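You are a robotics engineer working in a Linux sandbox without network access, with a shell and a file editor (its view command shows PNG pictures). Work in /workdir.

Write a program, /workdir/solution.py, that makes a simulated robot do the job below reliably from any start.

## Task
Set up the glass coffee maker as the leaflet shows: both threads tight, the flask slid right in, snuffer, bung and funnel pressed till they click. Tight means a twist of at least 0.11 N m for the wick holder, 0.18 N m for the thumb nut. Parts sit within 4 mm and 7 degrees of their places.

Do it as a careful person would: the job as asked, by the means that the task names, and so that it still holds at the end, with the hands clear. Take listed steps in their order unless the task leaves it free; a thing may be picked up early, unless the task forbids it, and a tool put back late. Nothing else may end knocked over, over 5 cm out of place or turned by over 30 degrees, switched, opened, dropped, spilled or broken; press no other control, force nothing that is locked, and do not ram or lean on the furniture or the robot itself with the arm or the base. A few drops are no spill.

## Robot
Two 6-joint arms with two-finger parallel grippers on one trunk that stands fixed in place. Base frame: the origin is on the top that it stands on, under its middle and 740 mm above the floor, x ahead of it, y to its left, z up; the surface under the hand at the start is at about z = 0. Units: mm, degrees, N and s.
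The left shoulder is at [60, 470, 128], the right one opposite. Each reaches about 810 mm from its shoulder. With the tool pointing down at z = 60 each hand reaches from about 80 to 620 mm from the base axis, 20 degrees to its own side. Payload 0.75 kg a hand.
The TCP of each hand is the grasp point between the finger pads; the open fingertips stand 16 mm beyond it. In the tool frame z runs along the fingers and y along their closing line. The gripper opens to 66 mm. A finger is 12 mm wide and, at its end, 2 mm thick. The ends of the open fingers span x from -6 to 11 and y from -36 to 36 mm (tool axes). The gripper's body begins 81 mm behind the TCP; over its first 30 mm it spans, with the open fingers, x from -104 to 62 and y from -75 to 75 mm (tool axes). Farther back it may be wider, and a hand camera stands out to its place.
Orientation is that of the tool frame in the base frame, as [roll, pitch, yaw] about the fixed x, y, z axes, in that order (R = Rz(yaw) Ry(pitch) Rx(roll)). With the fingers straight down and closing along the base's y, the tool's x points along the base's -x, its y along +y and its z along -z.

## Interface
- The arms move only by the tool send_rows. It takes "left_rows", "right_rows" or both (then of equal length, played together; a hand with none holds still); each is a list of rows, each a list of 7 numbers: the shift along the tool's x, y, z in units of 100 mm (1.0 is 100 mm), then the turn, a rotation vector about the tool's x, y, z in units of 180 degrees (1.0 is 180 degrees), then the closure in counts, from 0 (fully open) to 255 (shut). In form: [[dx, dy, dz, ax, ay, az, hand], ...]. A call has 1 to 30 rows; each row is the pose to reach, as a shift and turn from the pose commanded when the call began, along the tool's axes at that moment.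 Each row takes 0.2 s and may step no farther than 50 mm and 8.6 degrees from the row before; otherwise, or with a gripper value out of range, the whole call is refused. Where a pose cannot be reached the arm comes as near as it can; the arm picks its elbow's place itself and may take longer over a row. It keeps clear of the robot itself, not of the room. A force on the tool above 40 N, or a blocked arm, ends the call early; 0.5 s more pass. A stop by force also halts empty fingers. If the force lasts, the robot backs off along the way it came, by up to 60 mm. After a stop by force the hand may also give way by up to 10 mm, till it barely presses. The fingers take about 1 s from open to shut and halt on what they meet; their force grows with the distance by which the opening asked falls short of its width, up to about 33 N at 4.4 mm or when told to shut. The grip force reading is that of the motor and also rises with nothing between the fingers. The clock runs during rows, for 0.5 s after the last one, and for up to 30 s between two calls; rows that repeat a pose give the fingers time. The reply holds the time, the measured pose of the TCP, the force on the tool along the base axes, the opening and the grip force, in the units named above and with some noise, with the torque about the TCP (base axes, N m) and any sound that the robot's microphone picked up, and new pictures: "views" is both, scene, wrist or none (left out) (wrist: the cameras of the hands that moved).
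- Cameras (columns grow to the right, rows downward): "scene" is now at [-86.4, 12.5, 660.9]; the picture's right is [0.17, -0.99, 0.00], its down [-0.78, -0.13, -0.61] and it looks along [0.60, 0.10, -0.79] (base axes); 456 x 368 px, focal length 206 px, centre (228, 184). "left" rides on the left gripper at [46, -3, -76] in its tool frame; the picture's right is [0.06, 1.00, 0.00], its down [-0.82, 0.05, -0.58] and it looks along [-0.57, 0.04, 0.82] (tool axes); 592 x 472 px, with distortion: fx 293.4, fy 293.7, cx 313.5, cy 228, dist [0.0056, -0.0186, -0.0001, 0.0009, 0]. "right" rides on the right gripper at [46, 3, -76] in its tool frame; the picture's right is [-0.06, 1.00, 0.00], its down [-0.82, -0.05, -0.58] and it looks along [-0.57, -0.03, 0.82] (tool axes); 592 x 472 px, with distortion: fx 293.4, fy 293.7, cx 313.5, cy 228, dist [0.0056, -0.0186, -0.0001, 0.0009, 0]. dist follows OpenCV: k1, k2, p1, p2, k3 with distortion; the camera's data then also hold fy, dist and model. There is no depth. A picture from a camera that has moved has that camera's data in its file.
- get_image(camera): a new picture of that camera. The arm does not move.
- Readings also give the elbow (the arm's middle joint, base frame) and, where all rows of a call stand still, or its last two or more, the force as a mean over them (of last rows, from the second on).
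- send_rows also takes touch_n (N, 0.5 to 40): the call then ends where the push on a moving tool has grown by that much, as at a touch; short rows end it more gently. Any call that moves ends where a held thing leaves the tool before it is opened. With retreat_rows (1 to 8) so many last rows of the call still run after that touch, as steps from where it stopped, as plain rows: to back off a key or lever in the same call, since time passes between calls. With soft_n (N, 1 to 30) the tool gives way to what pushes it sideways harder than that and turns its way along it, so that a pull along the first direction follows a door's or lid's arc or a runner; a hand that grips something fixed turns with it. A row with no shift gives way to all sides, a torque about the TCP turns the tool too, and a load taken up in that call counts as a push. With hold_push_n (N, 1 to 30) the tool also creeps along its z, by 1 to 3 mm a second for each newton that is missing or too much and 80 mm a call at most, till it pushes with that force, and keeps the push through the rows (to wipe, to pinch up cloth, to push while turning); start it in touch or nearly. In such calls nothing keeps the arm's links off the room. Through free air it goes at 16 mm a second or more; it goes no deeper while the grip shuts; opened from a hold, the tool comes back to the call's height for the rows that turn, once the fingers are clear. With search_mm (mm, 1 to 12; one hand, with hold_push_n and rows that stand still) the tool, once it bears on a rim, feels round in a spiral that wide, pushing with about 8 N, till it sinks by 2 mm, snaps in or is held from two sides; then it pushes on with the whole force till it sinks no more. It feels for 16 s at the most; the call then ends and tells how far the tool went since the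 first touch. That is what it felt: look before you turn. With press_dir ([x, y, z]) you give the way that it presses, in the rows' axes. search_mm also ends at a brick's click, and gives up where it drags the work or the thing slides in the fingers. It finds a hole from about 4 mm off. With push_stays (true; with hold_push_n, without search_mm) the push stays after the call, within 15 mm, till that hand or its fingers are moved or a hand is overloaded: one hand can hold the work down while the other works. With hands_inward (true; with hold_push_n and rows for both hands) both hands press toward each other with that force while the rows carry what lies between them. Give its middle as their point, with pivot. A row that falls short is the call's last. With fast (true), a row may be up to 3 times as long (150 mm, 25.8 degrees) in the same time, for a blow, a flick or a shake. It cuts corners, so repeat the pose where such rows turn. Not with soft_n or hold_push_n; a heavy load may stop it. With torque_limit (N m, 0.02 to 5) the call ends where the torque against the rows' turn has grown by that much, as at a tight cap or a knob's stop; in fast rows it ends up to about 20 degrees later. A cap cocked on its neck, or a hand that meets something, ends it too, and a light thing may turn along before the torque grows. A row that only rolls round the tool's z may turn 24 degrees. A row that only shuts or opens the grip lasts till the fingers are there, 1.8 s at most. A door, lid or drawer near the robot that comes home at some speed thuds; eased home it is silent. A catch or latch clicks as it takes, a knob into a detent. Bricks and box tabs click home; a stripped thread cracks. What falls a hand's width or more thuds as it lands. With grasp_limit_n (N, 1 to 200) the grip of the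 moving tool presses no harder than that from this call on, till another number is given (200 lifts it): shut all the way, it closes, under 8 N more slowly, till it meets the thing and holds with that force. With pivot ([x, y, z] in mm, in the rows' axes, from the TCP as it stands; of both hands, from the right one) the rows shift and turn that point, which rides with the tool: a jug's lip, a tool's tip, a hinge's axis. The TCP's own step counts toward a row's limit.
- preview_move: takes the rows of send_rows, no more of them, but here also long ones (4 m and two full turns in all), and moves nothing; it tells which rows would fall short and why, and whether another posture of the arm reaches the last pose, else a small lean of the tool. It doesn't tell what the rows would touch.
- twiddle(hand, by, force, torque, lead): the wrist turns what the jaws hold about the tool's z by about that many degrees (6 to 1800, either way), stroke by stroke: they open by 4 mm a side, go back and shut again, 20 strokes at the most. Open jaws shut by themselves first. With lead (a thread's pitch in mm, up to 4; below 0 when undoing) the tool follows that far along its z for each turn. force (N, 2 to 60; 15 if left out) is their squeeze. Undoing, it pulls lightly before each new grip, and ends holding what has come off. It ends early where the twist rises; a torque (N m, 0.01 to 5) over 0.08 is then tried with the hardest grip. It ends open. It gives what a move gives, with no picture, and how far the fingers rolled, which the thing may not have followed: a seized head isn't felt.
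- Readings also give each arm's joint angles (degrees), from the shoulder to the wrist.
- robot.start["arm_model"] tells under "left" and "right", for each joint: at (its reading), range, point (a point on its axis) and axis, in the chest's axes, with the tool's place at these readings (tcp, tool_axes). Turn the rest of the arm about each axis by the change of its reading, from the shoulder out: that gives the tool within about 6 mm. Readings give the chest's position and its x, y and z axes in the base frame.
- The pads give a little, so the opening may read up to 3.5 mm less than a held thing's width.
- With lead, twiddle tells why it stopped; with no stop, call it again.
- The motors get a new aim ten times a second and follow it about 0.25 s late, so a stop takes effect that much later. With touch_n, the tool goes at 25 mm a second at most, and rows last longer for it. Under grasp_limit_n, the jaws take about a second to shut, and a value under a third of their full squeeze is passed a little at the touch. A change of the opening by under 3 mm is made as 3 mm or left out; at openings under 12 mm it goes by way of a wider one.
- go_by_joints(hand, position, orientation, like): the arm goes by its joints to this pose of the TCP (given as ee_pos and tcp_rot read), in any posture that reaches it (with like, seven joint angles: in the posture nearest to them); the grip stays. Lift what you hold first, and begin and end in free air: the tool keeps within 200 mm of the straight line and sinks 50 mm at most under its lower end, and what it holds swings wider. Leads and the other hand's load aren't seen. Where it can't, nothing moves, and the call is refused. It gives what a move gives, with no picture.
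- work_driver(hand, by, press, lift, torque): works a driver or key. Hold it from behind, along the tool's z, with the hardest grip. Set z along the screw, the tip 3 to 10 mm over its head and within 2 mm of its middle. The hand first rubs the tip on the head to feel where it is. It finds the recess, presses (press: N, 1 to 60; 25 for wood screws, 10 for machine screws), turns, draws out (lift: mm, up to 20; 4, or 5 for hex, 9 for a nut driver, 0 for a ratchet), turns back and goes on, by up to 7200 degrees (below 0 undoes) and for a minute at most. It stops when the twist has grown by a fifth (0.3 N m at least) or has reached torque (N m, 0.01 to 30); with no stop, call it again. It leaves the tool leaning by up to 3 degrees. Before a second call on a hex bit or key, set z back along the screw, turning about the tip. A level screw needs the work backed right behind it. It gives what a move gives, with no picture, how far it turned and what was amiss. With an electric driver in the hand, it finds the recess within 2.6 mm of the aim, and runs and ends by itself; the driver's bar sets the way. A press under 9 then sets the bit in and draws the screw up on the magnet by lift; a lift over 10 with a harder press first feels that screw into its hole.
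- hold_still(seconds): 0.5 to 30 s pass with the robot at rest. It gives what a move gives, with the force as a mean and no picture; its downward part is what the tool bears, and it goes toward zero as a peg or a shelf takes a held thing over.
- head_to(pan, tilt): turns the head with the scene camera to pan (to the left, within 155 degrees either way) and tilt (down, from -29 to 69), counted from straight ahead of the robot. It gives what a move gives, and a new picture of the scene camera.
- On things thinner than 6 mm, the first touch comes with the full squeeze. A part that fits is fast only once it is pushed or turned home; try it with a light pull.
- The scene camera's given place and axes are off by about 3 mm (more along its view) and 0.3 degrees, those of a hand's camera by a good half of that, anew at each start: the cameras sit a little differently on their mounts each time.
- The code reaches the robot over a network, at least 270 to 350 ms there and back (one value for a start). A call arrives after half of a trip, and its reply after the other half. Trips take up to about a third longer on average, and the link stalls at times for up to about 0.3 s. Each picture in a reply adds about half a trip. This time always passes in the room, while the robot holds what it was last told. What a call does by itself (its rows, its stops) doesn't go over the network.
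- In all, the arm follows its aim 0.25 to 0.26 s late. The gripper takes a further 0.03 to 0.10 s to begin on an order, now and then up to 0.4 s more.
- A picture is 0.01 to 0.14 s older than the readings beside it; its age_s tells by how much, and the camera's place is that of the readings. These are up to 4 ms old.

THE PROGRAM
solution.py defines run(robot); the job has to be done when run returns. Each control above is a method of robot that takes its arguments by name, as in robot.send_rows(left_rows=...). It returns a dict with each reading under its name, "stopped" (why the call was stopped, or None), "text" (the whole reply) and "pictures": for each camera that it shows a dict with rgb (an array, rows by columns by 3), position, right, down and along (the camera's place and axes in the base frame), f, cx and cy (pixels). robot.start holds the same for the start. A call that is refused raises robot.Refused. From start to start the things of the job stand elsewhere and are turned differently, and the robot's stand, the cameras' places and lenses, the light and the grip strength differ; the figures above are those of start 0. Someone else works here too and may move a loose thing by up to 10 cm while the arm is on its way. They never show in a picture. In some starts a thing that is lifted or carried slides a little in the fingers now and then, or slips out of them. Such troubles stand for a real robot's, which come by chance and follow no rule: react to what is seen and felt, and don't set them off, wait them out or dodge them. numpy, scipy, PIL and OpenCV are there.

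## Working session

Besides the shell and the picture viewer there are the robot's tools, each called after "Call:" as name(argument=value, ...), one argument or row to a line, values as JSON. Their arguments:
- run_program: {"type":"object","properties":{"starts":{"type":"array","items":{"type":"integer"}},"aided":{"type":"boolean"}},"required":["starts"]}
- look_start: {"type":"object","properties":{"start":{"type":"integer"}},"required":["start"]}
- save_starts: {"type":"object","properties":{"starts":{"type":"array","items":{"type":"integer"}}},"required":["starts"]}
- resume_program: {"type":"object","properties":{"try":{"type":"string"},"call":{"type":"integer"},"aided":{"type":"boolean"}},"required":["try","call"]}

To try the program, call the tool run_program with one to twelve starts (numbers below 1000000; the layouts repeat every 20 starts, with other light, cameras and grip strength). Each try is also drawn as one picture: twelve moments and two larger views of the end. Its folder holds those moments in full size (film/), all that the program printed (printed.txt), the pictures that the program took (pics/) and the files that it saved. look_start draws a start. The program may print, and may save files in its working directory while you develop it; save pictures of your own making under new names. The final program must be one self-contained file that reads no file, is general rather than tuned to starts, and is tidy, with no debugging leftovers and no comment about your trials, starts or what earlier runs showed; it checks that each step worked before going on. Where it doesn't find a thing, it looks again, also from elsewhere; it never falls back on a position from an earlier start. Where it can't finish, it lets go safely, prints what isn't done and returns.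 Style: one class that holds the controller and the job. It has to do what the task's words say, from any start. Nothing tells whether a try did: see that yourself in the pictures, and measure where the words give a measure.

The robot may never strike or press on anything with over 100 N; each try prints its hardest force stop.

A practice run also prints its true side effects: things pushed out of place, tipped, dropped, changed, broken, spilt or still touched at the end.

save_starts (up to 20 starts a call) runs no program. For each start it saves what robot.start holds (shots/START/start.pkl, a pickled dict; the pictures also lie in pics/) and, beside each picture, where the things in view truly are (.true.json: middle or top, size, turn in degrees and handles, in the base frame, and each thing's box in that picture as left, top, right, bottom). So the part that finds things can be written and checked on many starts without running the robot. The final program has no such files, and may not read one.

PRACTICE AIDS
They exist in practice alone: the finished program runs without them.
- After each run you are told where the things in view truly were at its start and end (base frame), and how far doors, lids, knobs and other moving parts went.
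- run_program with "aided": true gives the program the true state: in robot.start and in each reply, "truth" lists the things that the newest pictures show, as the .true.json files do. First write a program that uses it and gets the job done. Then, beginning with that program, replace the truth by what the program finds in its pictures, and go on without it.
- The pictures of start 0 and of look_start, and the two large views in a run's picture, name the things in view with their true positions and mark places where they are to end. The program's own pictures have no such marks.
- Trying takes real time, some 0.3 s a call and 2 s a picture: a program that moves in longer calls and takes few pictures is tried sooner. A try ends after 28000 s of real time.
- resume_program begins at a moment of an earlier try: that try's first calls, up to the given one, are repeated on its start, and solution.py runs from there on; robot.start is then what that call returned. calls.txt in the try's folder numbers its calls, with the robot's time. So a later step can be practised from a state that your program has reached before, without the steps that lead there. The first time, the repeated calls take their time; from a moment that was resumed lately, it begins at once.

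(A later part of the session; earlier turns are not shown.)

```bash
cd /workdir && cat src/g_survey.py src/h_skills.py
```

```text
    # ---------------------------------------------------------- searching

    def park(self, hand):
        """Raise a hand over its own side of the table."""
        inward = -np.sign(self.shoulder[hand][1])
        poses = unchart(self.shoulder[hand], np.array([(inward * azimuth, radius, 280, 0, 0, 20)
                                                       for azimuth in (10, 30) for radius in (330, 400)]))
        if norm(self.pose(hand)[:3, 3] - poses[:, :3, 3]).min() > 40:
            self.go_to_best(hand, poses, self.trouble(hand, poses[:, None]) + np.arange(len(poses)))

    def peer(self, hand, point, distance, elevation, across=np.zeros(3), partner=None):
        """Give a hand's camera a free view of a point from about this far and high, and across a direction."""
        headings, tilts = np.mgrid[-180:180:15, -45:76:10].reshape(2, -1)
        lens, poses, costs = self.base[LENS[hand]], [], []
        for stretch in (1, 1.25, 1.6):
            sightline = carry(lens, np.outer(np.linspace(0, stretch * distance, 21), unit(np.array([0, -0.28, 1]))))
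            tools = shift(point) @ spin(Z, headings) @ spin(Y, 180 - tilts) @ shift(-sightline[-1])
            rays = unit(moved(tools, lens[:3, 3]) - point)
            riders = np.vstack([self.riders(hand), np.c_[sightline[2:15], np.zeros(13)]])
            poses.append(tools)
            costs.append(self.trouble(hand, tools[:, None], riders=riders, partner=partner) + 30 * (stretch - 1)
                         + np.abs(np.degrees(np.arcsin(rays[:, 2])) - elevation) / 3 + 25 * (rays @ across) ** 2
                         + norm((self.solve(hand, tools) - self.joints[hand]) * JOINT_EFFORT) / 30)
        self.go_to_best(hand, np.vstack(poses), np.concatenate(costs))
        return self.look(hand)

    def overlook(self, point):
        """Look down at a point of the table with the nearer hand, from above any tall thing that is missing."""
        hand = "left" if point[1] > 0 else "right"
        self.park(OTHER[hand])
        self.grip(hand, WIDEST)
        return self.peer(hand, point, 380 if self.lost & {STAND, FLASK, RACK} else 280, 70)

    def seek(self, name):
        """Make sure that a thing's place is known: try where it was, what the head sees, then all of the table."""
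        if self.known(name):
            return
        root = next(lost for lost in self.lost if name in self.family(lost))
        spots = [self.pose(root)[:3, 3]] * bool(self.pose(root)[2, 3] > -100)
        for hand in HANDS:
            self.park(hand)
        view = self.look("scene")
        guesses = self.candidates(view, FULL_RACK if root == RACK else root, view.reach)
        spots += [pose[:3, 3] * [1, 1, 0] for _, pose in sorted(guesses, key=lambda guess: -guess[0])[:3]]
        sweep = self.table_points(60)
        sweep = sweep[np.min([norm(sweep - shoulder * [1, 1, 0]) for shoulder in self.shoulder.values()], 0) > 130]
        spots = np.array(spots + sorted(sweep, key=lambda spot: norm(spot - (spots or sweep)[0]))).reshape(-1, 3)
        while len(spots) and not self.known(name):
            spot, spots = spots[0], spots[1:]
            with suppress(RuntimeError):
                view = self.overlook(spot)
                ahead = carry(inv(self.pose(view.camera)), spots[:, None] + 25 * np.vstack([np.eye(3), -np.eye(2, 3)]))
                spots = spots[~(cells_of(view, ahead)[1] & (norm(ahead) < reach_for(view, root))).all(1)]
        if not self.known(name):
            raise RuntimeError(f"the {name} is nowhere to be seen")

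    def begin(self):
        """Survey the table, and let both hands' cameras find how their arms truly stand."""
        self.read(self.robot.head_to(pan=0, tilt=66))
        self.put(LENS["scene"], None, lens_pose(self.reply["pictures"]["scene"]), (3, 3, 5, 0.3, 0.3, 0.3))
        for hand in HANDS:
            self.park(hand)
        view = self.view("scene")
        self.survey_table(view)
        self.find(view)
        for hand in HANDS:
            self.fit_fingers(hand)
        self.seek(STAND)
        for hand in HANDS:
            self.park(OTHER[hand])
            self.peer(hand, self.pose(STAND)[:3, 3], 380, 60)
        for name in (RACK, FLASK):
            self.seek(name)

    # ------------------------------------------------------------ fitting

    def seat_of(self, name):
        """Where a part belongs on its base, turned about its own axis as it is now."""
        seat = STEPS[name].seat
        if name in THREADS:
            seat = seat @ shift(-UP * THREADS[name].pitch * min(self.turned[name], THREADS[name].run) / 360)
        return seat @ spin(Z, heading_of(inv(seat) @ self.within(STEPS[name].base, name)) * (name != BRACKET))

    def misfit(self, name, offset=np.zeros(3)):
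        """How far a part's nose is from its place, in its base's axes, and how far the part leans."""
        actual, wanted = self.within(STEPS[name].base, name), shift(offset) @ self.seat_of(name)
        return moved(actual, nose(name)) - moved(wanted, nose(name)), lean_of(inv(wanted) @ actual)

    def sits(self, name):
        miss, lean = self.misfit(name)
        return abs(miss[2]) < min(STEPS[name].entry / 2, 3) and norm(miss[:2]) < 3 and lean < 4

    def aim(self, hand, name, offset):
        """The tool's pose that brings its part to an offset from the seat."""
        return self.pose(STEPS[name].base) @ shift(offset) @ self.seat_of(name) @ inv(self.within(hand, name))

    def disturb(self):
        """Allow that the stand and what sits loosely on it have given way."""
        for name in set(self.family(STAND)).intersection(PLAY):
            self.loosen(name, PLAY[name], shift(nose(name)))

    def allow_slip(self, hand, name, scale=1.0):
        self.loosen(name, scale * np.array([2, 0.3, 2, 1, 4, 1]), inv(self.within(hand, name)) @ PAD)

    def check_load(self, hand, name):
        """See how a part lies in the fingers now."""
        for scale in (1, 3):
            self.allow_slip(hand, name, scale)
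            if name in self.look(hand).seen:
                return
        raise RuntimeError(f"the {name} does not show between the fingers")

    def placings(self, hand, name, grasps, **surroundings):
        """For tool poses in a part's frame, where the tool begins its way to the seat and what that way costs."""
        step = STEPS[name]
        poses = self.pose(step.base) @ shift(approach(name)) @ step.seat @ grasps[:, None]
        poses = np.concatenate([poses, backed(poses[:, -1:], 35)], 1)
        costs = self.trouble(hand, poses, riders=finger_balls(loose_gap(name)), ignore=[name], **surroundings)
        if name == FUNNEL:  # pressed from the side of the fork's mouth, it does not drive the flask out
            costs += 6 - 6 * (inv(self.pose(BRACKET) @ STEPS[FLASK].seat) @ poses[:, -2] @ PAD)[:, 0, 3] / RIM
        return poses[:, 0], costs

    def go_over(self, name):
        """Choose the hand and grasp that suit both picking a part and placing it, and go there."""
        gap, lift = min(STEPS[name].width + 24, WIDEST), shift(UP * max(40, STEPS[name].entry + 13))
        options = {}
        for hand in HANDS:
            options[hand] = []
            for drawback, grasps in grasps_of(name):
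                poses = self.pose(name) @ grasps
                costs = self.trouble(hand, backed(poses[:, None], [0, 25, 70]), riders=finger_balls(gap), partner=[])
                costs += self.trouble(hand, (lift @ poses)[:, None], ignore=[name], partner=[])
                if costs.min() < np.inf:
                    costs += drawback + self.placings(hand, name, grasps, partner=[])[1].min()
                options[hand].append(costs)
        grasps = np.vstack([grasps for _, grasps in grasps_of(name)])
        hand = min(HANDS, key=lambda hand: np.concatenate(options[hand]).min() + self.daring * self.random.normal())
        self.park(OTHER[hand])
        self.grip(hand, gap)
        poses = backed(self.pose(name) @ grasps, 70)
        return hand, grasps[self.go_to_best(hand, poses, np.concatenate(options[hand]))], lift

    def shut_on(self, hand, name, grasp):
        goal = self.pose(name) @ grasp
        self.settle(hand, goal, unit(goal[:3, 2] - UP))
        self.grip(hand, 0)
        if not max(0.7 * STEPS[name].width, 1) < self.gap[hand] < STEPS[name].width + 5:
            raise RuntimeError(f"the fingers missed the {name}")

    def pick(self, name):
        """Take a part and lift it; gives the hand that has it."""
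        self.seek(name)
        planned = self.pose(name)
        hand, grasp, lift = self.go_over(name)
        for back in (22, 5):
            if name not in self.look(hand).seen or norm((self.pose(name) - planned)[:3, 3]) > 15:
                raise RuntimeError(f"the {name} is not where it was")
            self.glide(hand, backed(self.pose(name) @ grasp, back))
        self.shut_on(hand, name, grasp)
        self.attach(name, hand)
        self.base[name] = shift(0, -(self.base[name] @ grasp)[1, 3], 0) @ self.base[name]
        self.glide(hand, lift @ self.pose(hand))
        self.check_load(hand, name)
        return hand

    def doubt_at_nose(self, name):
        """The level direction in which a part's nose is least sure against its base, as long as the doubt."""
        pose, slope = self.relation(STEPS[name].base, name)
        slope = (self.pose(name)[:3, :3] @ (slope[:3] + np.cross(np.radians(slope[3:]).T, nose(name)).T))[:2]
        values, vectors = np.linalg.eigh(slope @ self.doubt @ slope.T)
        return np.r_[vectors[:, 1], 0] * np.sqrt(values[1])

    def watch(self, hand, name):
        """Let the free hand look from the side at where the other's part goes in; true if it found a place for that."""
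        way = approach(name)
        point = moved(self.pose(STEPS[name].base) @ shift(way[-2]) @ STEPS[name].seat, nose(name))
        postures = self.solve(hand, self.aim(hand, name, way))
        self.grip(OTHER[hand], WIDEST)
        try:
            self.peer(OTHER[hand], point, 150, 20, unit(self.doubt_at_nose(name)), postures)
        except RuntimeError:
            self.park(OTHER[hand])
            return False
        return True

    def line_up(self, hand, name):
        """Carry a part to the start of its way in; gives the hands whose cameras see it there."""
        self.seek(STAND)
        self.park(OTHER[hand])
        turns = spin(Z, np.arange(0, 360, 360 if name == BRACKET else 10))
        self.go_to_best(hand, *self.placings(hand, name, turns @ inv(self.within(hand, name))))
        self.check_load(hand, name)
        cameras = [hand] + [OTHER[hand]] * self.watch(hand, name)
        way, leeway = approach(name), LEEWAY.get(name, 0.7)
        onward = self.pose(STEPS[name].base)[:3, :3] @ unit(way[2] - way[1])
        for attempt in range(6):
            tip = moved(self.within(hand, name), nose(name))
            self.glide(hand, self.aim(hand, name, way[1] - unit(way[2] - way[1]) * 4))
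            self.settle(hand, self.aim(hand, name, way[1]), onward, tip, leeway - 0.1)
            self.allow_slip(hand, name, 0.05)
            seen = [thing for camera in cameras for thing in self.look(camera).seen]
            if name not in seen or STEPS[name].base not in seen and STAND not in seen:
                raise RuntimeError(f"the {name} and its place do not show together")
            if norm(self.doubt_at_nose(name)) > leeway - 0.1 and attempt < 2:
                cameras = [hand] + [OTHER[hand]] * self.watch(hand, name)
            if norm(np.cross(self.misfit(name, way[1])[0], unit(way[2] - way[1]))) < leeway + 0.1 * attempt:
                return cameras
        raise RuntimeError(f"the {name} does not come into line")

    def way_in(self, hand, name):
        """A held part's approach; the rod is let go as low as the fingers reach into the funnel."""
        way = approach(name)
        if name == ROD:
            lower = way[-1] - np.outer(np.arange(2, 18, 2), UP)
            room = self.clearance(hand, self.solve(hand, self.aim(hand, name, lower)), finger_balls(loose_gap(name)))
            way[-1] -= 2 * UP * (room.min(1) > 3).sum()
        return way

    def slide_in(self, hand, name, way):
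        """Move a lined-up part along its way in, in short steps, as far as it goes freely; true if it has entered."""
        offsets = np.vstack([np.linspace(a, b, int(norm(b - a) / 2.3) + 2)[1:] for a, b in zip(way[1:], way[2:])])
        onward = unit(way[2] - way[1])
        offsets -= way[1] + onward * (onward @ self.misfit(name, way[1])[0])
        goals = shift(offsets @ self.pose(STEPS[name].base)[:3, :3].T) @ self.pose(hand)
        orders = self.orders_for(hand, np.vstack([self.joints[hand], self.solve(hand, goals)]))
        for rows in np.array_split(np.arange(len(goals)), (len(goals) + 2) // 3):
            if not self.send(hand, orders[[*rows, rows[-1]]]) or norm((self.pose(hand) - goals[rows[-1]])[:3, 3]) > 7:
                break
        return norm(self.misfit(name, way[-1])[0]) < np.clip(STEPS[name].entry - 3, 4, 12)

    def level_with(self, hand, pose):
        """A pose raised or lowered to the tool's present height."""
        return shift(UP * (self.pose(hand) - pose)[2, 3]) @ pose

    def clicked(self):
        return self.heard.rfind("snap") > self.heard.rfind("pop")

    def press_home(self, hand, name):
        """Press a part into its seat, harder and harder till it clicks, while the hand is kept on its line."""
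        start, correction = self.pose(hand), 0
        aim = moved(self.pose(FLASK), nose(FLASK)) - (start @ PAD)[:3, 3]  # so that the flask does not tip in the fork
        way = unit(aim) if name == FUNNEL else -UP
        for force in np.arange(4, STEPS[name].push + 1, 2):
            strayed = self.solve(hand, self.level_with(hand, start)) - self.joints[hand]
            correction += 0.7 * strayed
            self.press(hand, force * way, correction=strayed + correction)
            if self.clicked():
                break
        self.press(hand, np.zeros(3))

    def push_in(self, name):
        """Push the flask back to the end of the fork with shut fingers, if it has crept out."""
        if self.misfit(name)[0][0] < 1:
            return
        headings, tilts = np.mgrid[100:261:10, 40:71:5].reshape(2, -1)
        touches = STEPS[name].seat @ hand_pose((26, 0, 119), headings, tilts) @ inv(PAD)
        out = shift(self.misfit(name)[0][0] + 12, 0, 0)
        poses = self.pose(BRACKET) @ np.stack([backed(out @ touches, 30), out @ touches, touches], 1)
        costs = {hand: self.trouble(hand, poses, riders=finger_balls(0), ignore=[name], partner=[])
                 + np.abs(headings - 180) / 20 for hand in HANDS}
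        hand = min(HANDS, key=lambda hand: costs[hand].min() + self.daring * self.random.normal())
        self.park(OTHER[hand])
        self.grip(hand, 0)
        touch = touches[self.go_to_best(hand, poses[:, 0], costs[hand])]
        self.look(hand)
        for pose in (out @ touch, touch, touch, out @ touch, backed(out @ touch, 30)):
            self.glide(hand, self.pose(BRACKET) @ pose, 3)
        self.disturb()
        self.loosen(name, (out[0, 3] / 2, 0, 0, 0, 0, 0), inv(self.within(BRACKET, name)))
        self.grip(hand, WIDEST)
        if name not in self.look(hand).seen or not self.sits(name):
            raise RuntimeError(f"the {name} does not go right in")
        self.settle_in(name)

    def install(self, name):
        """Put a part in its place and see that it stays there."""
        hand = self.parent[name] if self.parent[name] in HANDS else self.pick(name)
        cameras = self.line_up(hand, name)
        above, way, self.heard = self.pose(hand), self.way_in(hand, name), ""
        entered = self.slide_in(hand, name, way)
        if entered:
            self.press_home(hand, name)
        self.disturb()
        self.allow_slip(hand, name, 0.5)
        for camera in cameras:
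            self.look(camera)
        if not entered or not (name in (*CLICKING, ROD) or self.sits(name)):
            self.glide(hand, above, 4)
            raise RuntimeError(f"the {name} did not go in")
        self.attach(name, STEPS[name].base)
        if name == ROD:  # it drops the last bit and the funnel's throat centres it
            self.put(name, FUNNEL, STEPS[name].seat, (0.5, 0.5, 1, 0.5, 0.5, 0))
        self.grip(hand, loose_gap(name))
        self.glide(hand, backed(self.pose(hand), 35))
        self.disturb()
        self.loosen(name, (1, 1, 1.5, 2, 2, name == BRACKET), shift(nose(name)))
        seen = [thing for camera in cameras for thing in self.look(camera).seen]
        if not (self.clicked() if name in CLICKING else name in seen and self.sits(name)):
            raise RuntimeError(f"the {name} is not home")
        self.settle_in(name)
        self.park(OTHER[hand])

    def settle_in(self, name):
        doubts = np.add(PLAY.get(name, 0), (0.4, 0.4, 0.3, 0.5, 1.5, 1) if name == BRACKET else (0.4, 0.4, 0.3, 0.5, 0.5, np.inf))
        self.pin(name, STEPS[name].base, self.seat_of(name), doubts)

    # ----------------------------------------------------------- screwing

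    def widest_stroke(self, name):
        """The hand that can turn a part farthest in one go, and its poses in the part's frame along that stroke."""
        strokes = []
        for hand in HANDS:
            azimuth = chart(self.shoulder[hand], self.pose(name))[0] - heading_of(self.pose(name))
            for tilt in range(-20, 41, 5):
                grasps = grasp_of(name, azimuth + np.arange(175, -180, -5), tilt)
                joints = self.solve(hand, self.pose(name) @ grasps)
                room = self.clearance(hand, joints, finger_balls(loose_gap(name)), [name], [])
                fine = (joint_room(joints) > 4) & (room.min(1) > 2) & (room[:, :HAND_END].min(1) > 8)
                fine[1:] &= np.abs(np.diff(joints, axis=0)).max(1) < 12
                for first, end in np.flatnonzero(np.diff(np.r_[0, fine, 0])).reshape(-1, 2):
                    spare = max(end - first - 45, 0) // 2
                    worth = end - first - 2 * spare - abs(tilt) + self.daring * self.random.normal()
                    strokes += [(worth, hand, grasps[first + spare:end - spare])] * int(end - first > 6)
        if not strokes:
            raise RuntimeError(f"neither hand has room to turn the {name}")
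        return max(strokes, key=lambda stroke: stroke[0])[1:]

    def hold_stand(self, hand, partner):
        """Press the stand's foot onto the table with shut fingers."""
        self.grip(hand, 0)
        places, headings, tilts = np.mgrid[-90:91:30, -180:180:20, 10:51:10].reshape(3, -1)
        tips = moved(spin(Z, places), (45, 0, 14)) + np.outer(6 * np.sin(np.radians(tilts)), UP)
        touches = hand_pose(tips, headings, tilts) @ inv(PAD)
        poses = self.pose(STAND) @ shift(np.outer([40, 8], UP)) @ touches[:, None]
        costs = self.trouble(hand, poses, partner=partner) + np.abs(places) / 30 + np.abs(tilts - 30) / 10
        touch = touches[self.go_to_best(hand, poses[:, 0], costs)]
        self.look(hand)
        self.glide(hand, self.pose(STAND) @ touch, 4)
        for force in (5, 10, 12):
            self.press(hand, -force * UP, 2 * PAD[:3, 3])

    def twist(self, hand):
        """The torque about the upright that the tool's roll joint feels."""
        axis = self.read_tool[hand][:3, 2]
        return axis @ self.reply[hand + "_torque"] / axis[2]

    def swing(self, hand, name, tool, start, end, push=0, **options):
        """Turn the tool clockwise about a part's axis, between two angles from a pose; true if it got there."""
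        angles = np.r_[np.linspace(start, end, int(abs(end - start) / 7) + 2), end]
        centre = shift(self.pose(name)[:3, 3])
        path = self.solve(hand, centre @ spin(Z, -angles) @ inv(centre) @ tool)
        return self.send(hand, self.orders_for(hand, path) + self.bearing(hand, path[1:], -push * UP), **options)

    def stroke(self, hand, name, span, idle):
        """Turn a gripped part, step by step once it nears its seat; true when it is tight."""
        thread, tool, angle, twist = THREADS[name], self.pose(hand), 0, 0
        self.press(hand, -thread.push * UP)
        while angle < span:
            free = thread.run - 120 - self.turned[name]
            step = min(span - angle, max(free, 0.6 * (thread.twist - twist) / thread.stiffness, 3))
            guard = {"torque_limit": 0.1} if step > 20 else {}
            if not self.swing(hand, name, self.level_with(hand, tool), angle, angle + step, thread.push, **guard):
                self.turned[name] = max(self.turned[name], thread.run - 120)
                return False
            angle += step
            self.turned[name] += step
            expected = twist + thread.stiffness * step * (twist > 0.08 and not guard)
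            felt = self.twist(hand) - idle
            twist = (expected + felt) / 2
            if min(twist, felt + 0.03) > thread.twist:
                return True
        return False

    def screw(self, name):
        """Turn a part down its thread, stroke by stroke, till it is tight."""
        hand, grasps = self.widest_stroke(name)
        span, gap = 5 * (len(grasps) - 1), loose_gap(name)
        self.park(OTHER[hand])
        if name == NUT:  # the post stands at the stand's edge, where a push on the nut would not keep the stand still
            self.hold_stand(OTHER[hand], [self.joints[hand], *self.solve(hand, self.pose(name) @ grasps[::6])])
        self.grip(hand, gap)
        middle = len(grasps) // 2
        self.go_to_best(hand, backed(self.pose(name) @ grasps[[middle]], 35), np.zeros(1))
        self.look(hand)
        self.glide(hand, self.pose(name) @ grasps[middle], 5)
        tool, idle = self.pose(hand), []
        for angle in range(0, 15, 3):
            self.swing(hand, name, tool, angle, angle + 3)
            idle.append(self.twist(hand))
        tight = False
        while not tight:
            if self.turned[name] > THREADS[name].run + 720:
                raise RuntimeError(f"the {name} does not get tight")
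            turned = (heading_of(self.pose(name) @ grasps[0]) - heading_of(self.pose(hand)) + 30) % 360 - 30
            self.swing(hand, name, self.pose(name) @ grasps[0], turned, 0)
            self.press(hand, np.zeros(3))
            self.resync(hand)
            self.look(hand)
            self.shut_on(hand, name, grasps[0])
            tight = self.stroke(hand, name, span, np.mean(idle))
            self.press(hand, np.zeros(3))
            self.grip(hand, gap)
            self.disturb()
            self.base[name][2, 3] = self.seat_of(name)[2, 3]
        self.glide(hand, backed(self.pose(hand), 35))
        self.loosen(name, (0.5, 0.5, 2, 1, 1, 0))
        if name == NUT:  # it has drawn the bracket level
            self.loosen(BRACKET, (0, 0, 0.3, 1, 2, 1.5))
        if name not in self.look(hand).seen or not self.sits(name):
            raise RuntimeError(f"the {name} is not screwed down")
        self.settle_in(name)

    # ------------------------------------------------------------ the job

    def withdraw(self):
        """Let go of whatever is not being carried, and back away from it."""
        for hand in HANDS:
            if not self.held(hand) and self.clearance(hand, self.joints[hand][None]).min() < 8:
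                self.press(hand, np.zeros(3))
                self.grip(hand, max(self.opening[hand], self.gap[hand] + 15))
                self.glide(hand, backed(self.pose(hand), 35))

    def persist(self, action, name):
        """Try a step till it works, each time more freely."""
        for attempt in range(8):
            self.daring = 3 * attempt
            try:
                self.withdraw()
                return action(name)
            except (RuntimeError, self.robot.Refused) as mishap:
                print(f"{name}: {mishap}")
        raise RuntimeError(f"gave up on the {name}")

    def work(self):
        self.begin()
        for name in STEPS:
            self.persist(self.install, name)
            if name in THREADS:
                self.persist(self.screw, name)
            if name in self.family(FLASK):
                self.persist(self.push_in, FLASK)
        self.withdraw()
        for hand in HANDS:
            self.park(hand)
```

```bash
cd /workdir && cat src/e_world.py
```

```text
# ---------------------------------------------------------- what is where

LENS = {"left": "left camera", "right": "right camera", "scene": "scene camera"}
FOOT = {hand: hand + " shoulder" for hand in HANDS}
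SLOTS = ([(hand, kind) for hand in HANDS for kind in ("offset", "flex", "drift")]
         + [*LENS.values(), *FOOT.values(), *THINGS])
SLOT = {name: slice(6 * index, 6 * index + 6) for index, name in enumerate(SLOTS)}
PROBES = np.vstack([np.zeros(6 * len(SLOTS)), PROBE * np.eye(6 * len(SLOTS))])
JOINT_DOUBTS = {"offset": (1.2, 1.2, 1.2, 3, 3, 3), "flex": (0, 0.03, 0.03, 0.15, 0.25, 0),
                "drift": (0.07, 0.07, 0.07, 0.15, 0.15, 0.2)}
USUAL_FLEX = np.array([0, -0.03, -0.035, -0.19, -0.3, 0])
LEAFLET_TOP, OVERHANG = (0, 0, 1, 275), 35
ANCHORS = {STAND: ((0, 0, 6), "steel"), BURNER: ((0, 0, 20), "copper"), WICK: ((0, 0, 10), "brass"),
           SNUFFER: ((0, 0, 14), "steel"), BRACKET: ((0, 0, 14), "dark"), NUT: ((0, 0, 16), "brass"),
           FLASK: ((0, 0, 36), "glass"), BUNG: ((0, 0, 18), "red"), FUNNEL: ((0, 0, 160), "glass"),
           ROD: ((0, 0, 48), "white"), LID: ((0, 0, 10), "dark"), FULL_RACK: ((-30, 0, 150), "glass")}
LEAST_FIT = {FLASK: 0.45, FUNNEL: 0.4, RACK: 0.37, FULL_RACK: 0.35}
PLAIN_FIT, SURE = 0.57, 13
NOWHERE = shift(0, 0, -5000)
SIGHT_STEPS = np.r_[1.5, 2.5, np.arange(4, 30, 2), np.arange(30, 300, 4)]


def reach_for(view, name):
    """How far off a camera can tell a thing from others."""
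    return 380 if GIRTH[name] < 16 else view.reach


class CoffeeMakerJob:
    """Keeps track of arms and parts in one Kalman filter, moves the arms and does the job."""

    def __init__(self, robot):
        self.robot = robot
        self.random = np.random.default_rng(0)
        self.shoulder = {hand: np.array(robot.start["arm_model"][hand]["point"][1]) + robot.start["chest position"]
                         for hand in HANDS}
        self.read_tool, self.joints, self.gap, self.order = {}, {}, {}, {}
        self.slack, self.came = {}, {hand: np.zeros(6) for hand in HANDS}
        self.opening = {hand: WIDEST for hand in HANDS}
        self.parent, self.base, self.wood = {}, {}, {}
        self.lost = set(THINGS).difference(IN_RACK)
        self.sides = (-560, 560)
        self.table = prism([(x, y) for x in (-50, 380) for y in (-340, 340)])
        self.leaflet = np.vstack([self.table + [0, 0, 0, 20], LEAFLET_TOP])  # till it is found it may be anywhere
        self.daring, self.heard = 0, ""
        self.turned = dict.fromkeys(THREADS, 0)
        self.bias = np.zeros(6 * len(SLOTS))
        self.doubt = np.zeros((len(self.bias),) * 2)
        self.read(robot.start)
        for hand in HANDS:
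            self.resync(hand)
            self.put(FOOT[hand], None, shift(self.shoulder[hand]), (2, 2, 2, 0.15, 0.15, 0))
            self.put(LENS[hand], hand, inv(self.read_tool[hand]) @ lens_pose(robot.start["pictures"][hand]),
                     (1.8, 1.8, 2.5, 0.18, 0.18, 0.18))
            self.bias[SLOT[hand, "flex"]] = USUAL_FLEX
            for kind, doubts in JOINT_DOUBTS.items():
                self.doubt[SLOT[hand, kind], SLOT[hand, kind]] = np.diag(np.square(doubts))
        for name in THINGS:
            self.put(name, RACK if name in IN_RACK else None, IN_RACK.get(name, NOWHERE), (1, 1, 0.5, 0.7, 0.7, 0))

    # ------------------------------------------------------------- filter

    def put(self, name, parent, pose, doubts):
        """Place a thing anew, with these standard deviations along and about its own axes."""
        self.parent[name], self.base[name] = parent, pose
        self.doubt[SLOT[name]] = self.doubt[:, SLOT[name]] = 0
        self.loosen(name, doubts)

    def loosen(self, name, doubts, frame=np.eye(4)):
        """Allow that a thing has moved, along and about the axes of a frame that is given in its own."""
        self.doubt[SLOT[name], SLOT[name]] += scatter(doubts, frame)

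    def forget_drift(self, hand, turned):
        """What is known of an arm's small local errors fades as it moves."""
        slot, kept = SLOT[hand, "drift"], np.exp(-np.abs(turned * JOINT_EFFORT).sum() / 50)
        self.bias[slot] *= kept
        self.doubt[slot] *= kept
        self.doubt[:, slot] *= kept
        self.doubt[slot, slot] += (1 - kept ** 2) * np.diag(np.square(JOINT_DOUBTS["drift"]))

    def true_links(self, hand, joints, errors=PROBES[0]):
        offset, flex, drift = ((self.bias + errors)[..., SLOT[hand, kind]] for kind in JOINT_DOUBTS)
        frames = links(np.zeros(3), joints + offset + drift + flex * own_weight(joints))
        return self.pose(FOOT[hand], errors)[..., None, :, :] @ frames

    def tool_at(self, hand, joints):
        return self.true_links(hand, joints)[..., 6, :, :]

    def solve(self, hand, pose):
        """The joint readings at which the tool truly has a pose."""
        offset, flex, drift = (self.bias[SLOT[hand, kind]] for kind in JOINT_DOUBTS)
        joints = inverse(np.zeros(3), inv(self.base[FOOT[hand]]) @ pose) - offset - drift
        return joints - flex * own_weight(joints)

    def pose(self, name, errors=PROBES[0]):
        if name is None:
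            return np.eye(4)
        if name in HANDS:
            return self.true_links(name, self.joints[name], errors)[..., 6, :, :]
        own = self.base[name] if errors.ndim == 1 else self.base[name] @ nudge(errors[:, SLOT[name]])
        return self.pose(self.parent[name], errors) @ own

    def within(self, frame, name):
        return inv(self.pose(frame)) @ self.pose(name)

    def relation(self, frame, name, errors=0):
        """A thing's pose in a frame, and how that varies with all that is in doubt."""
        poses = inv(self.pose(frame, PROBES + errors)) @ self.pose(name, PROBES + errors)
        return poses[0], six_of(inv(poses[0]) @ poses[1:]).T / PROBE

    def attach(self, name, parent):
        """From now on a thing moves with another."""
        self.base[name], slope = self.relation(parent, name)
        self.parent[name] = parent
        self.doubt[SLOT[name]] = slope @ self.doubt
        self.doubt[:, SLOT[name]] = self.doubt @ slope.T

    def learn(self, frame, name, pose, weight, pull=np.zeros(6), noise=np.zeros((6, 6))):
        """Take in that a thing has about this pose in a frame; weight and pull are those of the measurement's cost."""
        errors = 0 * self.bias
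        for _ in range(3):
            expected, slope = self.relation(frame, name, errors)
            gain = self.doubt @ slope.T @ inv(np.eye(6) + weight @ (slope @ self.doubt @ slope.T + noise))
            errors = gain @ (pull + weight @ (six_of(inv(expected) @ pose) + slope @ errors))
        self.doubt -= gain @ weight @ slope @ self.doubt
        self.doubt = (self.doubt + self.doubt.T) / 2
        self.bias += errors
        for thing in self.base:
            self.base[thing] = self.base[thing] @ nudge(errors[SLOT[thing]])
            self.bias[SLOT[thing]] = 0

    def pin(self, name, parent, pose, doubts):
        """Take in that a thing rests on another with this pose."""
        self.attach(name, parent)
        self.learn(parent, name, pose, np.diag(1 / np.square(doubts)))

    def known(self, name):
        return not any(name in self.family(lost) for lost in self.lost)

    def held(self, hand):
        return next((name for name in THINGS if self.parent.get(name) == hand), None)

    def family(self, name):
        """A part and all that sits on it."""
        return [name] + [member for child in THINGS if self.parent.get(child) == name for member in self.family(child)]

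    # ------------------------------------------------------------- seeing

    def view(self, camera, picture=None):
        """A picture, with the robot marked in it and the colour of the table's wood."""
        view = view_of(LENS[camera], picture or self.robot.get_image(camera=camera)["pictures"][camera])
        into = inv(self.pose(view.camera))
        pieces, balls = [], [FIXED_BALLS]
        for hand in HANDS:
            pieces += list(carry(into @ self.pose(hand), finger_slices(self.gap[hand])))
            balls += [np.column_stack(self.limbs(hand, self.joints[hand]))] * (hand != camera)
        balls = np.vstack(balls)
        cover_with(view, pieces, np.c_[carry(into, balls[:, :3]), balls[:, 3]], 2 if camera == "scene" else 4)
        points = plan_points().reshape(-1, 3)
        points = points[beyond(self.table, points) < 0]
        cells, shown = cells_of(view, carry(into, points))
        hues = view.hues[cells][shown]
        woody = hues[(hues[:, 1] > 0.08) & (hues[:, 1] < 0.35) & (hues[:, 2] > 0.22)]
        if len(woody) > max(300, len(hues) / 3) or not self.wood:
            self.wood[camera] = np.median(woody, 0)
        view.wood = self.wood.get(camera, self.wood.get("scene"))
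        view.reach = 1100 if camera == "scene" else 520
        return view

    def squash(self, name):
        """The linear map by which the fingers flatten the rubber bung, in its own axes."""
        hand = self.parent.get(name)
        if name != BUNG or hand not in HANDS:
            return np.eye(3)
        across = self.within(name, hand)[:3, 1]
        return np.eye(3) - np.outer(across, across) * max(1 - (self.gap[hand] + 1) / STEPS[name].width, 0)

    def model(self, view, name, pose, others=(), count=400):
        """The edges and the painted spots of a thing that a camera sees when the thing has this pose before it."""
        squash = self.squash(name)
        eye = inv(squash) @ inv(pose)[:3, 3]
        step = max(2.5 * norm(eye - HULLS[name]).min() / view.focal[0], 0.8)
        points, normals = contour(SHAPES[name], eye, min(step, GIRTH[name] / 3))
        spots, outward, paints = skin(name, 4)
        front = np.flatnonzero((outward * unit(eye - spots)).sum(1) > 0.3)
        opaque = [[body for body in shape if body.paint != "glass"] for shape in (SHAPES[name], *others)]

        def in_sight(points, most):
            pixels = project(view, carry(pose, points))
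            chosen = np.flatnonzero((np.abs(pixels - view.centre) < np.add(view.centre, 60)).all(1))
            chosen = self.random.permutation(chosen)[:2 * most]
            ways = eye - points[chosen]
            rays = points[chosen, None] + unit(ways)[:, None] * np.minimum(SIGHT_STEPS, norm(ways)[:, None])[..., None]
            free = np.ones(len(chosen), bool)
            for shape in opaque:
                free[free] = distance_to(shape, rays[free]).min(1) > -0.5
            return chosen[free][:most]

        edges, painted = in_sight(points, count), front[in_sight(spots[front], 20 + count // 5)]
        return SimpleNamespace(points=points[edges] @ squash, normals=unit(normals[edges] @ inv(squash)),
                               spots=spots[painted] @ squash, paints=paints[painted])

    def fit_fingers(self, hand):
        """Find how a hand's camera sits, from where it sees the open fingers."""
        view = self.view(hand)
        view.cover[1:-1, 1:-1] = UNCOVERED
        prior, slope = self.relation(view.camera, hand)
        model, spread = fingertip_model(inv(prior)[:3, 3]), slope @ self.doubt @ slope.T
        fit = snap(view, model, search(view, model, prior, spread, self.random), prior, spread)
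        if fit.fit > 0.7:
            self.learn(view.camera, hand, fit.pose, fit.weight, fit.pull, scatter((0.3, 0.2, 0.5, 0.2, 0.2, 0.2)))

    def sight(self, view, name):
        """Seek a thing in a picture near where it is thought to be and learn from it; None if that is unclear."""
        prior, slope = self.relation(view.camera, name)
        others = [placed(SHAPES[other], self.within(name, other)) for other in THINGS if other != name
                  and norm(self.within(name, other)[:3, 3]) < BULK[name] + BULK[other] + 80]
        model = self.model(view, name, prior, others)
        if cells_of(view, carry(prior, model.points))[1].sum() < 24:
            return None
        middle = model.points.mean(0)
        ray, size = middle - inv(prior)[:3, 3], np.sqrt(np.mean(norm(model.points - middle) ** 2))
        slip = 0.12 + 0.15 * norm(ray) / view.focal[0]
        noise = scatter(slip * np.array([1, 1, norm(ray) / size, 80 / size, 80 / size, 60 / size]), facing(middle, ray))
        spread = slope @ self.doubt @ slope.T + noise
        pose = search(view, model, prior, spread, self.random)
        model = self.model(view, name, pose, others)
        if len(model.points) < 24:
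            return None
        fit = snap(view, model, pose, prior, spread)
        self.last = fit, model, evidence(view, model, fit.pose[None])[0], prior, spread
        if fit.shown < 24 or fit.fit < 0.8 * LEAST_FIT.get(name, PLAIN_FIT):
            return False if fit.fit < 0.35 else None
        self.learn(view.camera, name, fit.pose, fit.weight, fit.pull, noise)
        return True

    def look(self, camera):
        """Take a picture, sight what it should show and seek in it what is missing."""
        view = self.view(camera)
        hulls = {name: carry(self.within(view.camera, name), HULLS[name]) for name in THINGS}
        share = {name: (cells_of(view, hull)[1] & (norm(hull) < view.reach)).mean() for name, hull in hulls.items()}
        names = sorted(filter(share.get, share), key=lambda name: -share[name] * BULK[name] / norm(hulls[name]).mean())
        before, trials = (self.bias, self.doubt, self.base), []
        for first in range(min(len(names), 3) or 1):
            self.bias, self.doubt, self.base = (store.copy() for store in before)
            verdicts = {name: self.sight(view, name) for name in names[first:] + names[:first]}
            seen = [name for name in verdicts if verdicts[name]]
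            absent = [name for name in verdicts if verdicts[name] is False and share[name] > 0.7]
            trials.append((seen, absent, self.bias, self.doubt, self.base))
            if len(absent) < max(len(seen), 1):  # else the first may have been moved and misled the rest
                break
        view.seen, absent, self.bias, self.doubt, self.base = max(trials, key=lambda trial: len(trial[0]))
        self.lost = self.lost.union(name for name in absent if self.parent[name] is None).difference(view.seen)
        view.seen += self.find(view)
        return view

    def survey_table(self, view):
        """Find the table's edges, square to the robot, and the leaflet, the one big thing on it."""
        points = plan_points()
        xs, ys = points[0, :, 0], points[:, 0, 1]
        cells, shown = cells_of(view, carry(inv(self.pose(view.camera)), points))
        light, red, yellow = np.moveaxis((view.hues - view.wood)[cells], -1, 0)
        pale = shown & (yellow + 0.15 * np.clip(light, -0.7, 0.3) < -0.19)
        wood, ahead = shown & ~pale & (red > -0.12), (xs > 200) & (xs < 380)
        self.sides = ys[wood[:, ahead].sum(1) > 0.6 * shown[:, ahead].sum(1)][[0, -1]]
        seen = wood.sum(0) > 30
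        tones = np.interp(xs, xs[seen], np.ma.median(np.ma.array(light - 2 * red, mask=~wood), 0)[seen])
        steps = np.convolve(np.pad(tones, 8, "edge"), np.sign(np.arange(-8, 9)) / 8, "valid")
        edges = [xs[(sense * steps * beside).argmax()] if (sense * steps * beside).max() > 0.2 else end
                 for sense, beside, end in ((-1, xs < -30, xs[0]), (1, xs > 250, xs[-1]))]
        self.table = prism([(x, y) for x in edges for y in self.sides])
        pale = np.uint8(pale & (beyond(self.table, points) < -10))
        pales, woods = (cv2.blur(np.float32(mask), (29, 29)) for mask in (pale, wood))
        near = cv2.dilate(np.uint8((pales > 0.2) & (pales > 5 * woods)), np.ones((37, 37)))
        hidden = points[cv2.morphologyEx(pale & near, cv2.MORPH_OPEN, np.ones((6, 6))) > 0]
        self.leaflet = np.array([(0, 0, 1, NOWHERE[2, 3])])
        if len(hidden):
            self.leaflet = np.vstack([prism(hidden), LEAFLET_TOP])
        if len(hidden) and beyond(self.table, hidden).max() < -25 < hidden[:, 0].min():  # seen whole, it ends at the farthest sightline
            eye = self.pose(view.camera)[:3, 3]
            slopes = prism(cv2.boxPoints(cv2.minAreaRect(np.float32(hidden[:, :2]))), eye)
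            self.leaflet = np.vstack([self.leaflet, slopes[(slopes[:, :3] @ (hidden.mean(0) - eye * [1, 1, 0])).argmax()]])

    def table_points(self, pitch):
        """A grid over the table, without the leaflet's place."""
        grid = plan_points(pitch).reshape(-1, 3)
        return grid[(beyond(self.table, grid) < 0) & (beyond(self.leaflet, grid) > 10)]

    def candidates(self, view, name, reach, rests=(np.eye(4),)):
        """The likeliest places of a thing on the table, each with its evidence."""
        into = inv(self.pose(view.camera))
        pitch = np.clip(GIRTH[name] / 5, 2.5, 6)
        grid = self.table_points(pitch)
        grid = grid[norm(carry(into, grid)) < reach]
        anchor, paint = ANCHORS[name]
        telling = cv2.GaussianBlur(likeness(view, paint), (0, 0), 0.8)
        poses = []
        for rest in rests:
            turns = spin(Z, np.arange(0, 360, 10 if name in ANGULAR or lean_of(rest) % 180 > 1 else 360)) @ rest
            cells, shown = cells_of(view, carry(into, grid + moved(rest, anchor) * UP))
            likely = grid[shown & (telling[cells] > 0.08)]
            likely = self.random.permutation(likely)[:60000 // len(turns)]
            poses += [shift(likely - moved(turn, anchor) * [1, 1, 0]) @ turn for turn in turns]
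        poses = np.vstack(poses)
        if not len(poses):
            return []
        eyes = inv(into @ poses)[:, :3, 3]
        aspects = np.unique(np.round(unit(eyes) * 3), axis=0, return_inverse=True)[1].ravel()
        scores, found = np.zeros(len(poses)), []
        for aspect in set(aspects):
            own = np.flatnonzero(aspects == aspect)
            model = self.model(view, name, into @ poses[own[norm(eyes[own] - eyes[own].mean(0)).argmin()]], count=50)
            scores[own] = np.concatenate([evidence(view, model, into @ poses[own[first:first + 2000]])
                                          for first in range(0, len(own), 2000)])
        while len(found) < 8 and scores.max(initial=0) > 0:
            pose = poses[scores.argmax()]
            alike = np.abs(poses[:, :3, :3] - pose[:3, :3]).max((1, 2)) < 0.3
            scores[alike & (norm(moved(poses, anchor) - moved(pose, anchor)) < 0.2 * GIRTH[name] + 12)] = 0
            found.append(self.judge(view, name, pose, pitch))
        return found

    def judge(self, view, name, pose, doubt):
        """How sure it is that a thing lies on the table near a pose, and its best pose there."""
        camera, frame = self.pose(view.camera), inv(pose) @ shift(pose[:3, 3])
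        yaw = 6 if name in ANGULAR or lean_of(pose) % 180 > 1 else 0
        prior, spread = inv(camera) @ pose, scatter([doubt, doubt, 1, 0, 0, yaw], frame)
        model = self.model(view, name, prior, count=200)
        if len(model.points) < 8:
            return 0, pose
        fit = snap(view, model, search(view, model, prior, spread, self.random), prior, spread)
        sureness = evidence(view, model, fit.pose[None])[0] * fit.fit * (fit.fit > LEAST_FIT.get(name, PLAIN_FIT))
        return sureness * (2 if name == FULL_RACK else 1), camera @ fit.pose

    def blot(self, view, names):
        """Let the patches of a picture that known things explain count for nothing else."""
        for name in names:
            pose = self.within(view.camera, name)
            pixels = project(view, carry(pose, SKINS[name])).round().astype(int)
            for pixel in pixels[(np.abs(pixels) < 1000).all(1)]:
                cv2.circle(view.cover, pixel.tolist(), int(2.5 * view.focal[0] / norm(pose[:3, 3])) + 1, 0, -1)

    def find(self, view):
        """Place those missing things that a picture shows on the table, the surest first; gives their names."""
        self.blot(view, filter(self.known, THINGS) if self.lost else ())
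        finds, found = [], []
        for name in filter(self.lost.__contains__, THINGS):
            shape = FULL_RACK if name == RACK else name
            finds += [(score, name, shape, pose) for score, pose in self.candidates(view, shape, reach_for(view, name))
                      if score > SURE]
        while finds:
            _, name, _, pose = max(finds, key=lambda find: find[0])
            self.put(name, view.camera, inv(self.pose(view.camera)) @ pose, (3, 3, 3, 1, 1, 3 * (name in ANGULAR)))
            self.pin(name, None, shift(-pose[2, 3] * UP) @ pose, (np.inf, np.inf, 0.3, 0.2, 0.2, np.inf))
            self.lost.remove(name)
            found += [member for member in self.family(name) if self.sight(view, member)]
            self.blot(view, self.family(name))
            finds = [(self.judge(view, shape, at, 1)[0] if norm((at - pose)[:2, 3]) < 250 else score, other, shape, at)
                     for score, other, shape, at in finds if other != name]
            finds = [find for find in finds if find[0] > SURE]
        return found
```

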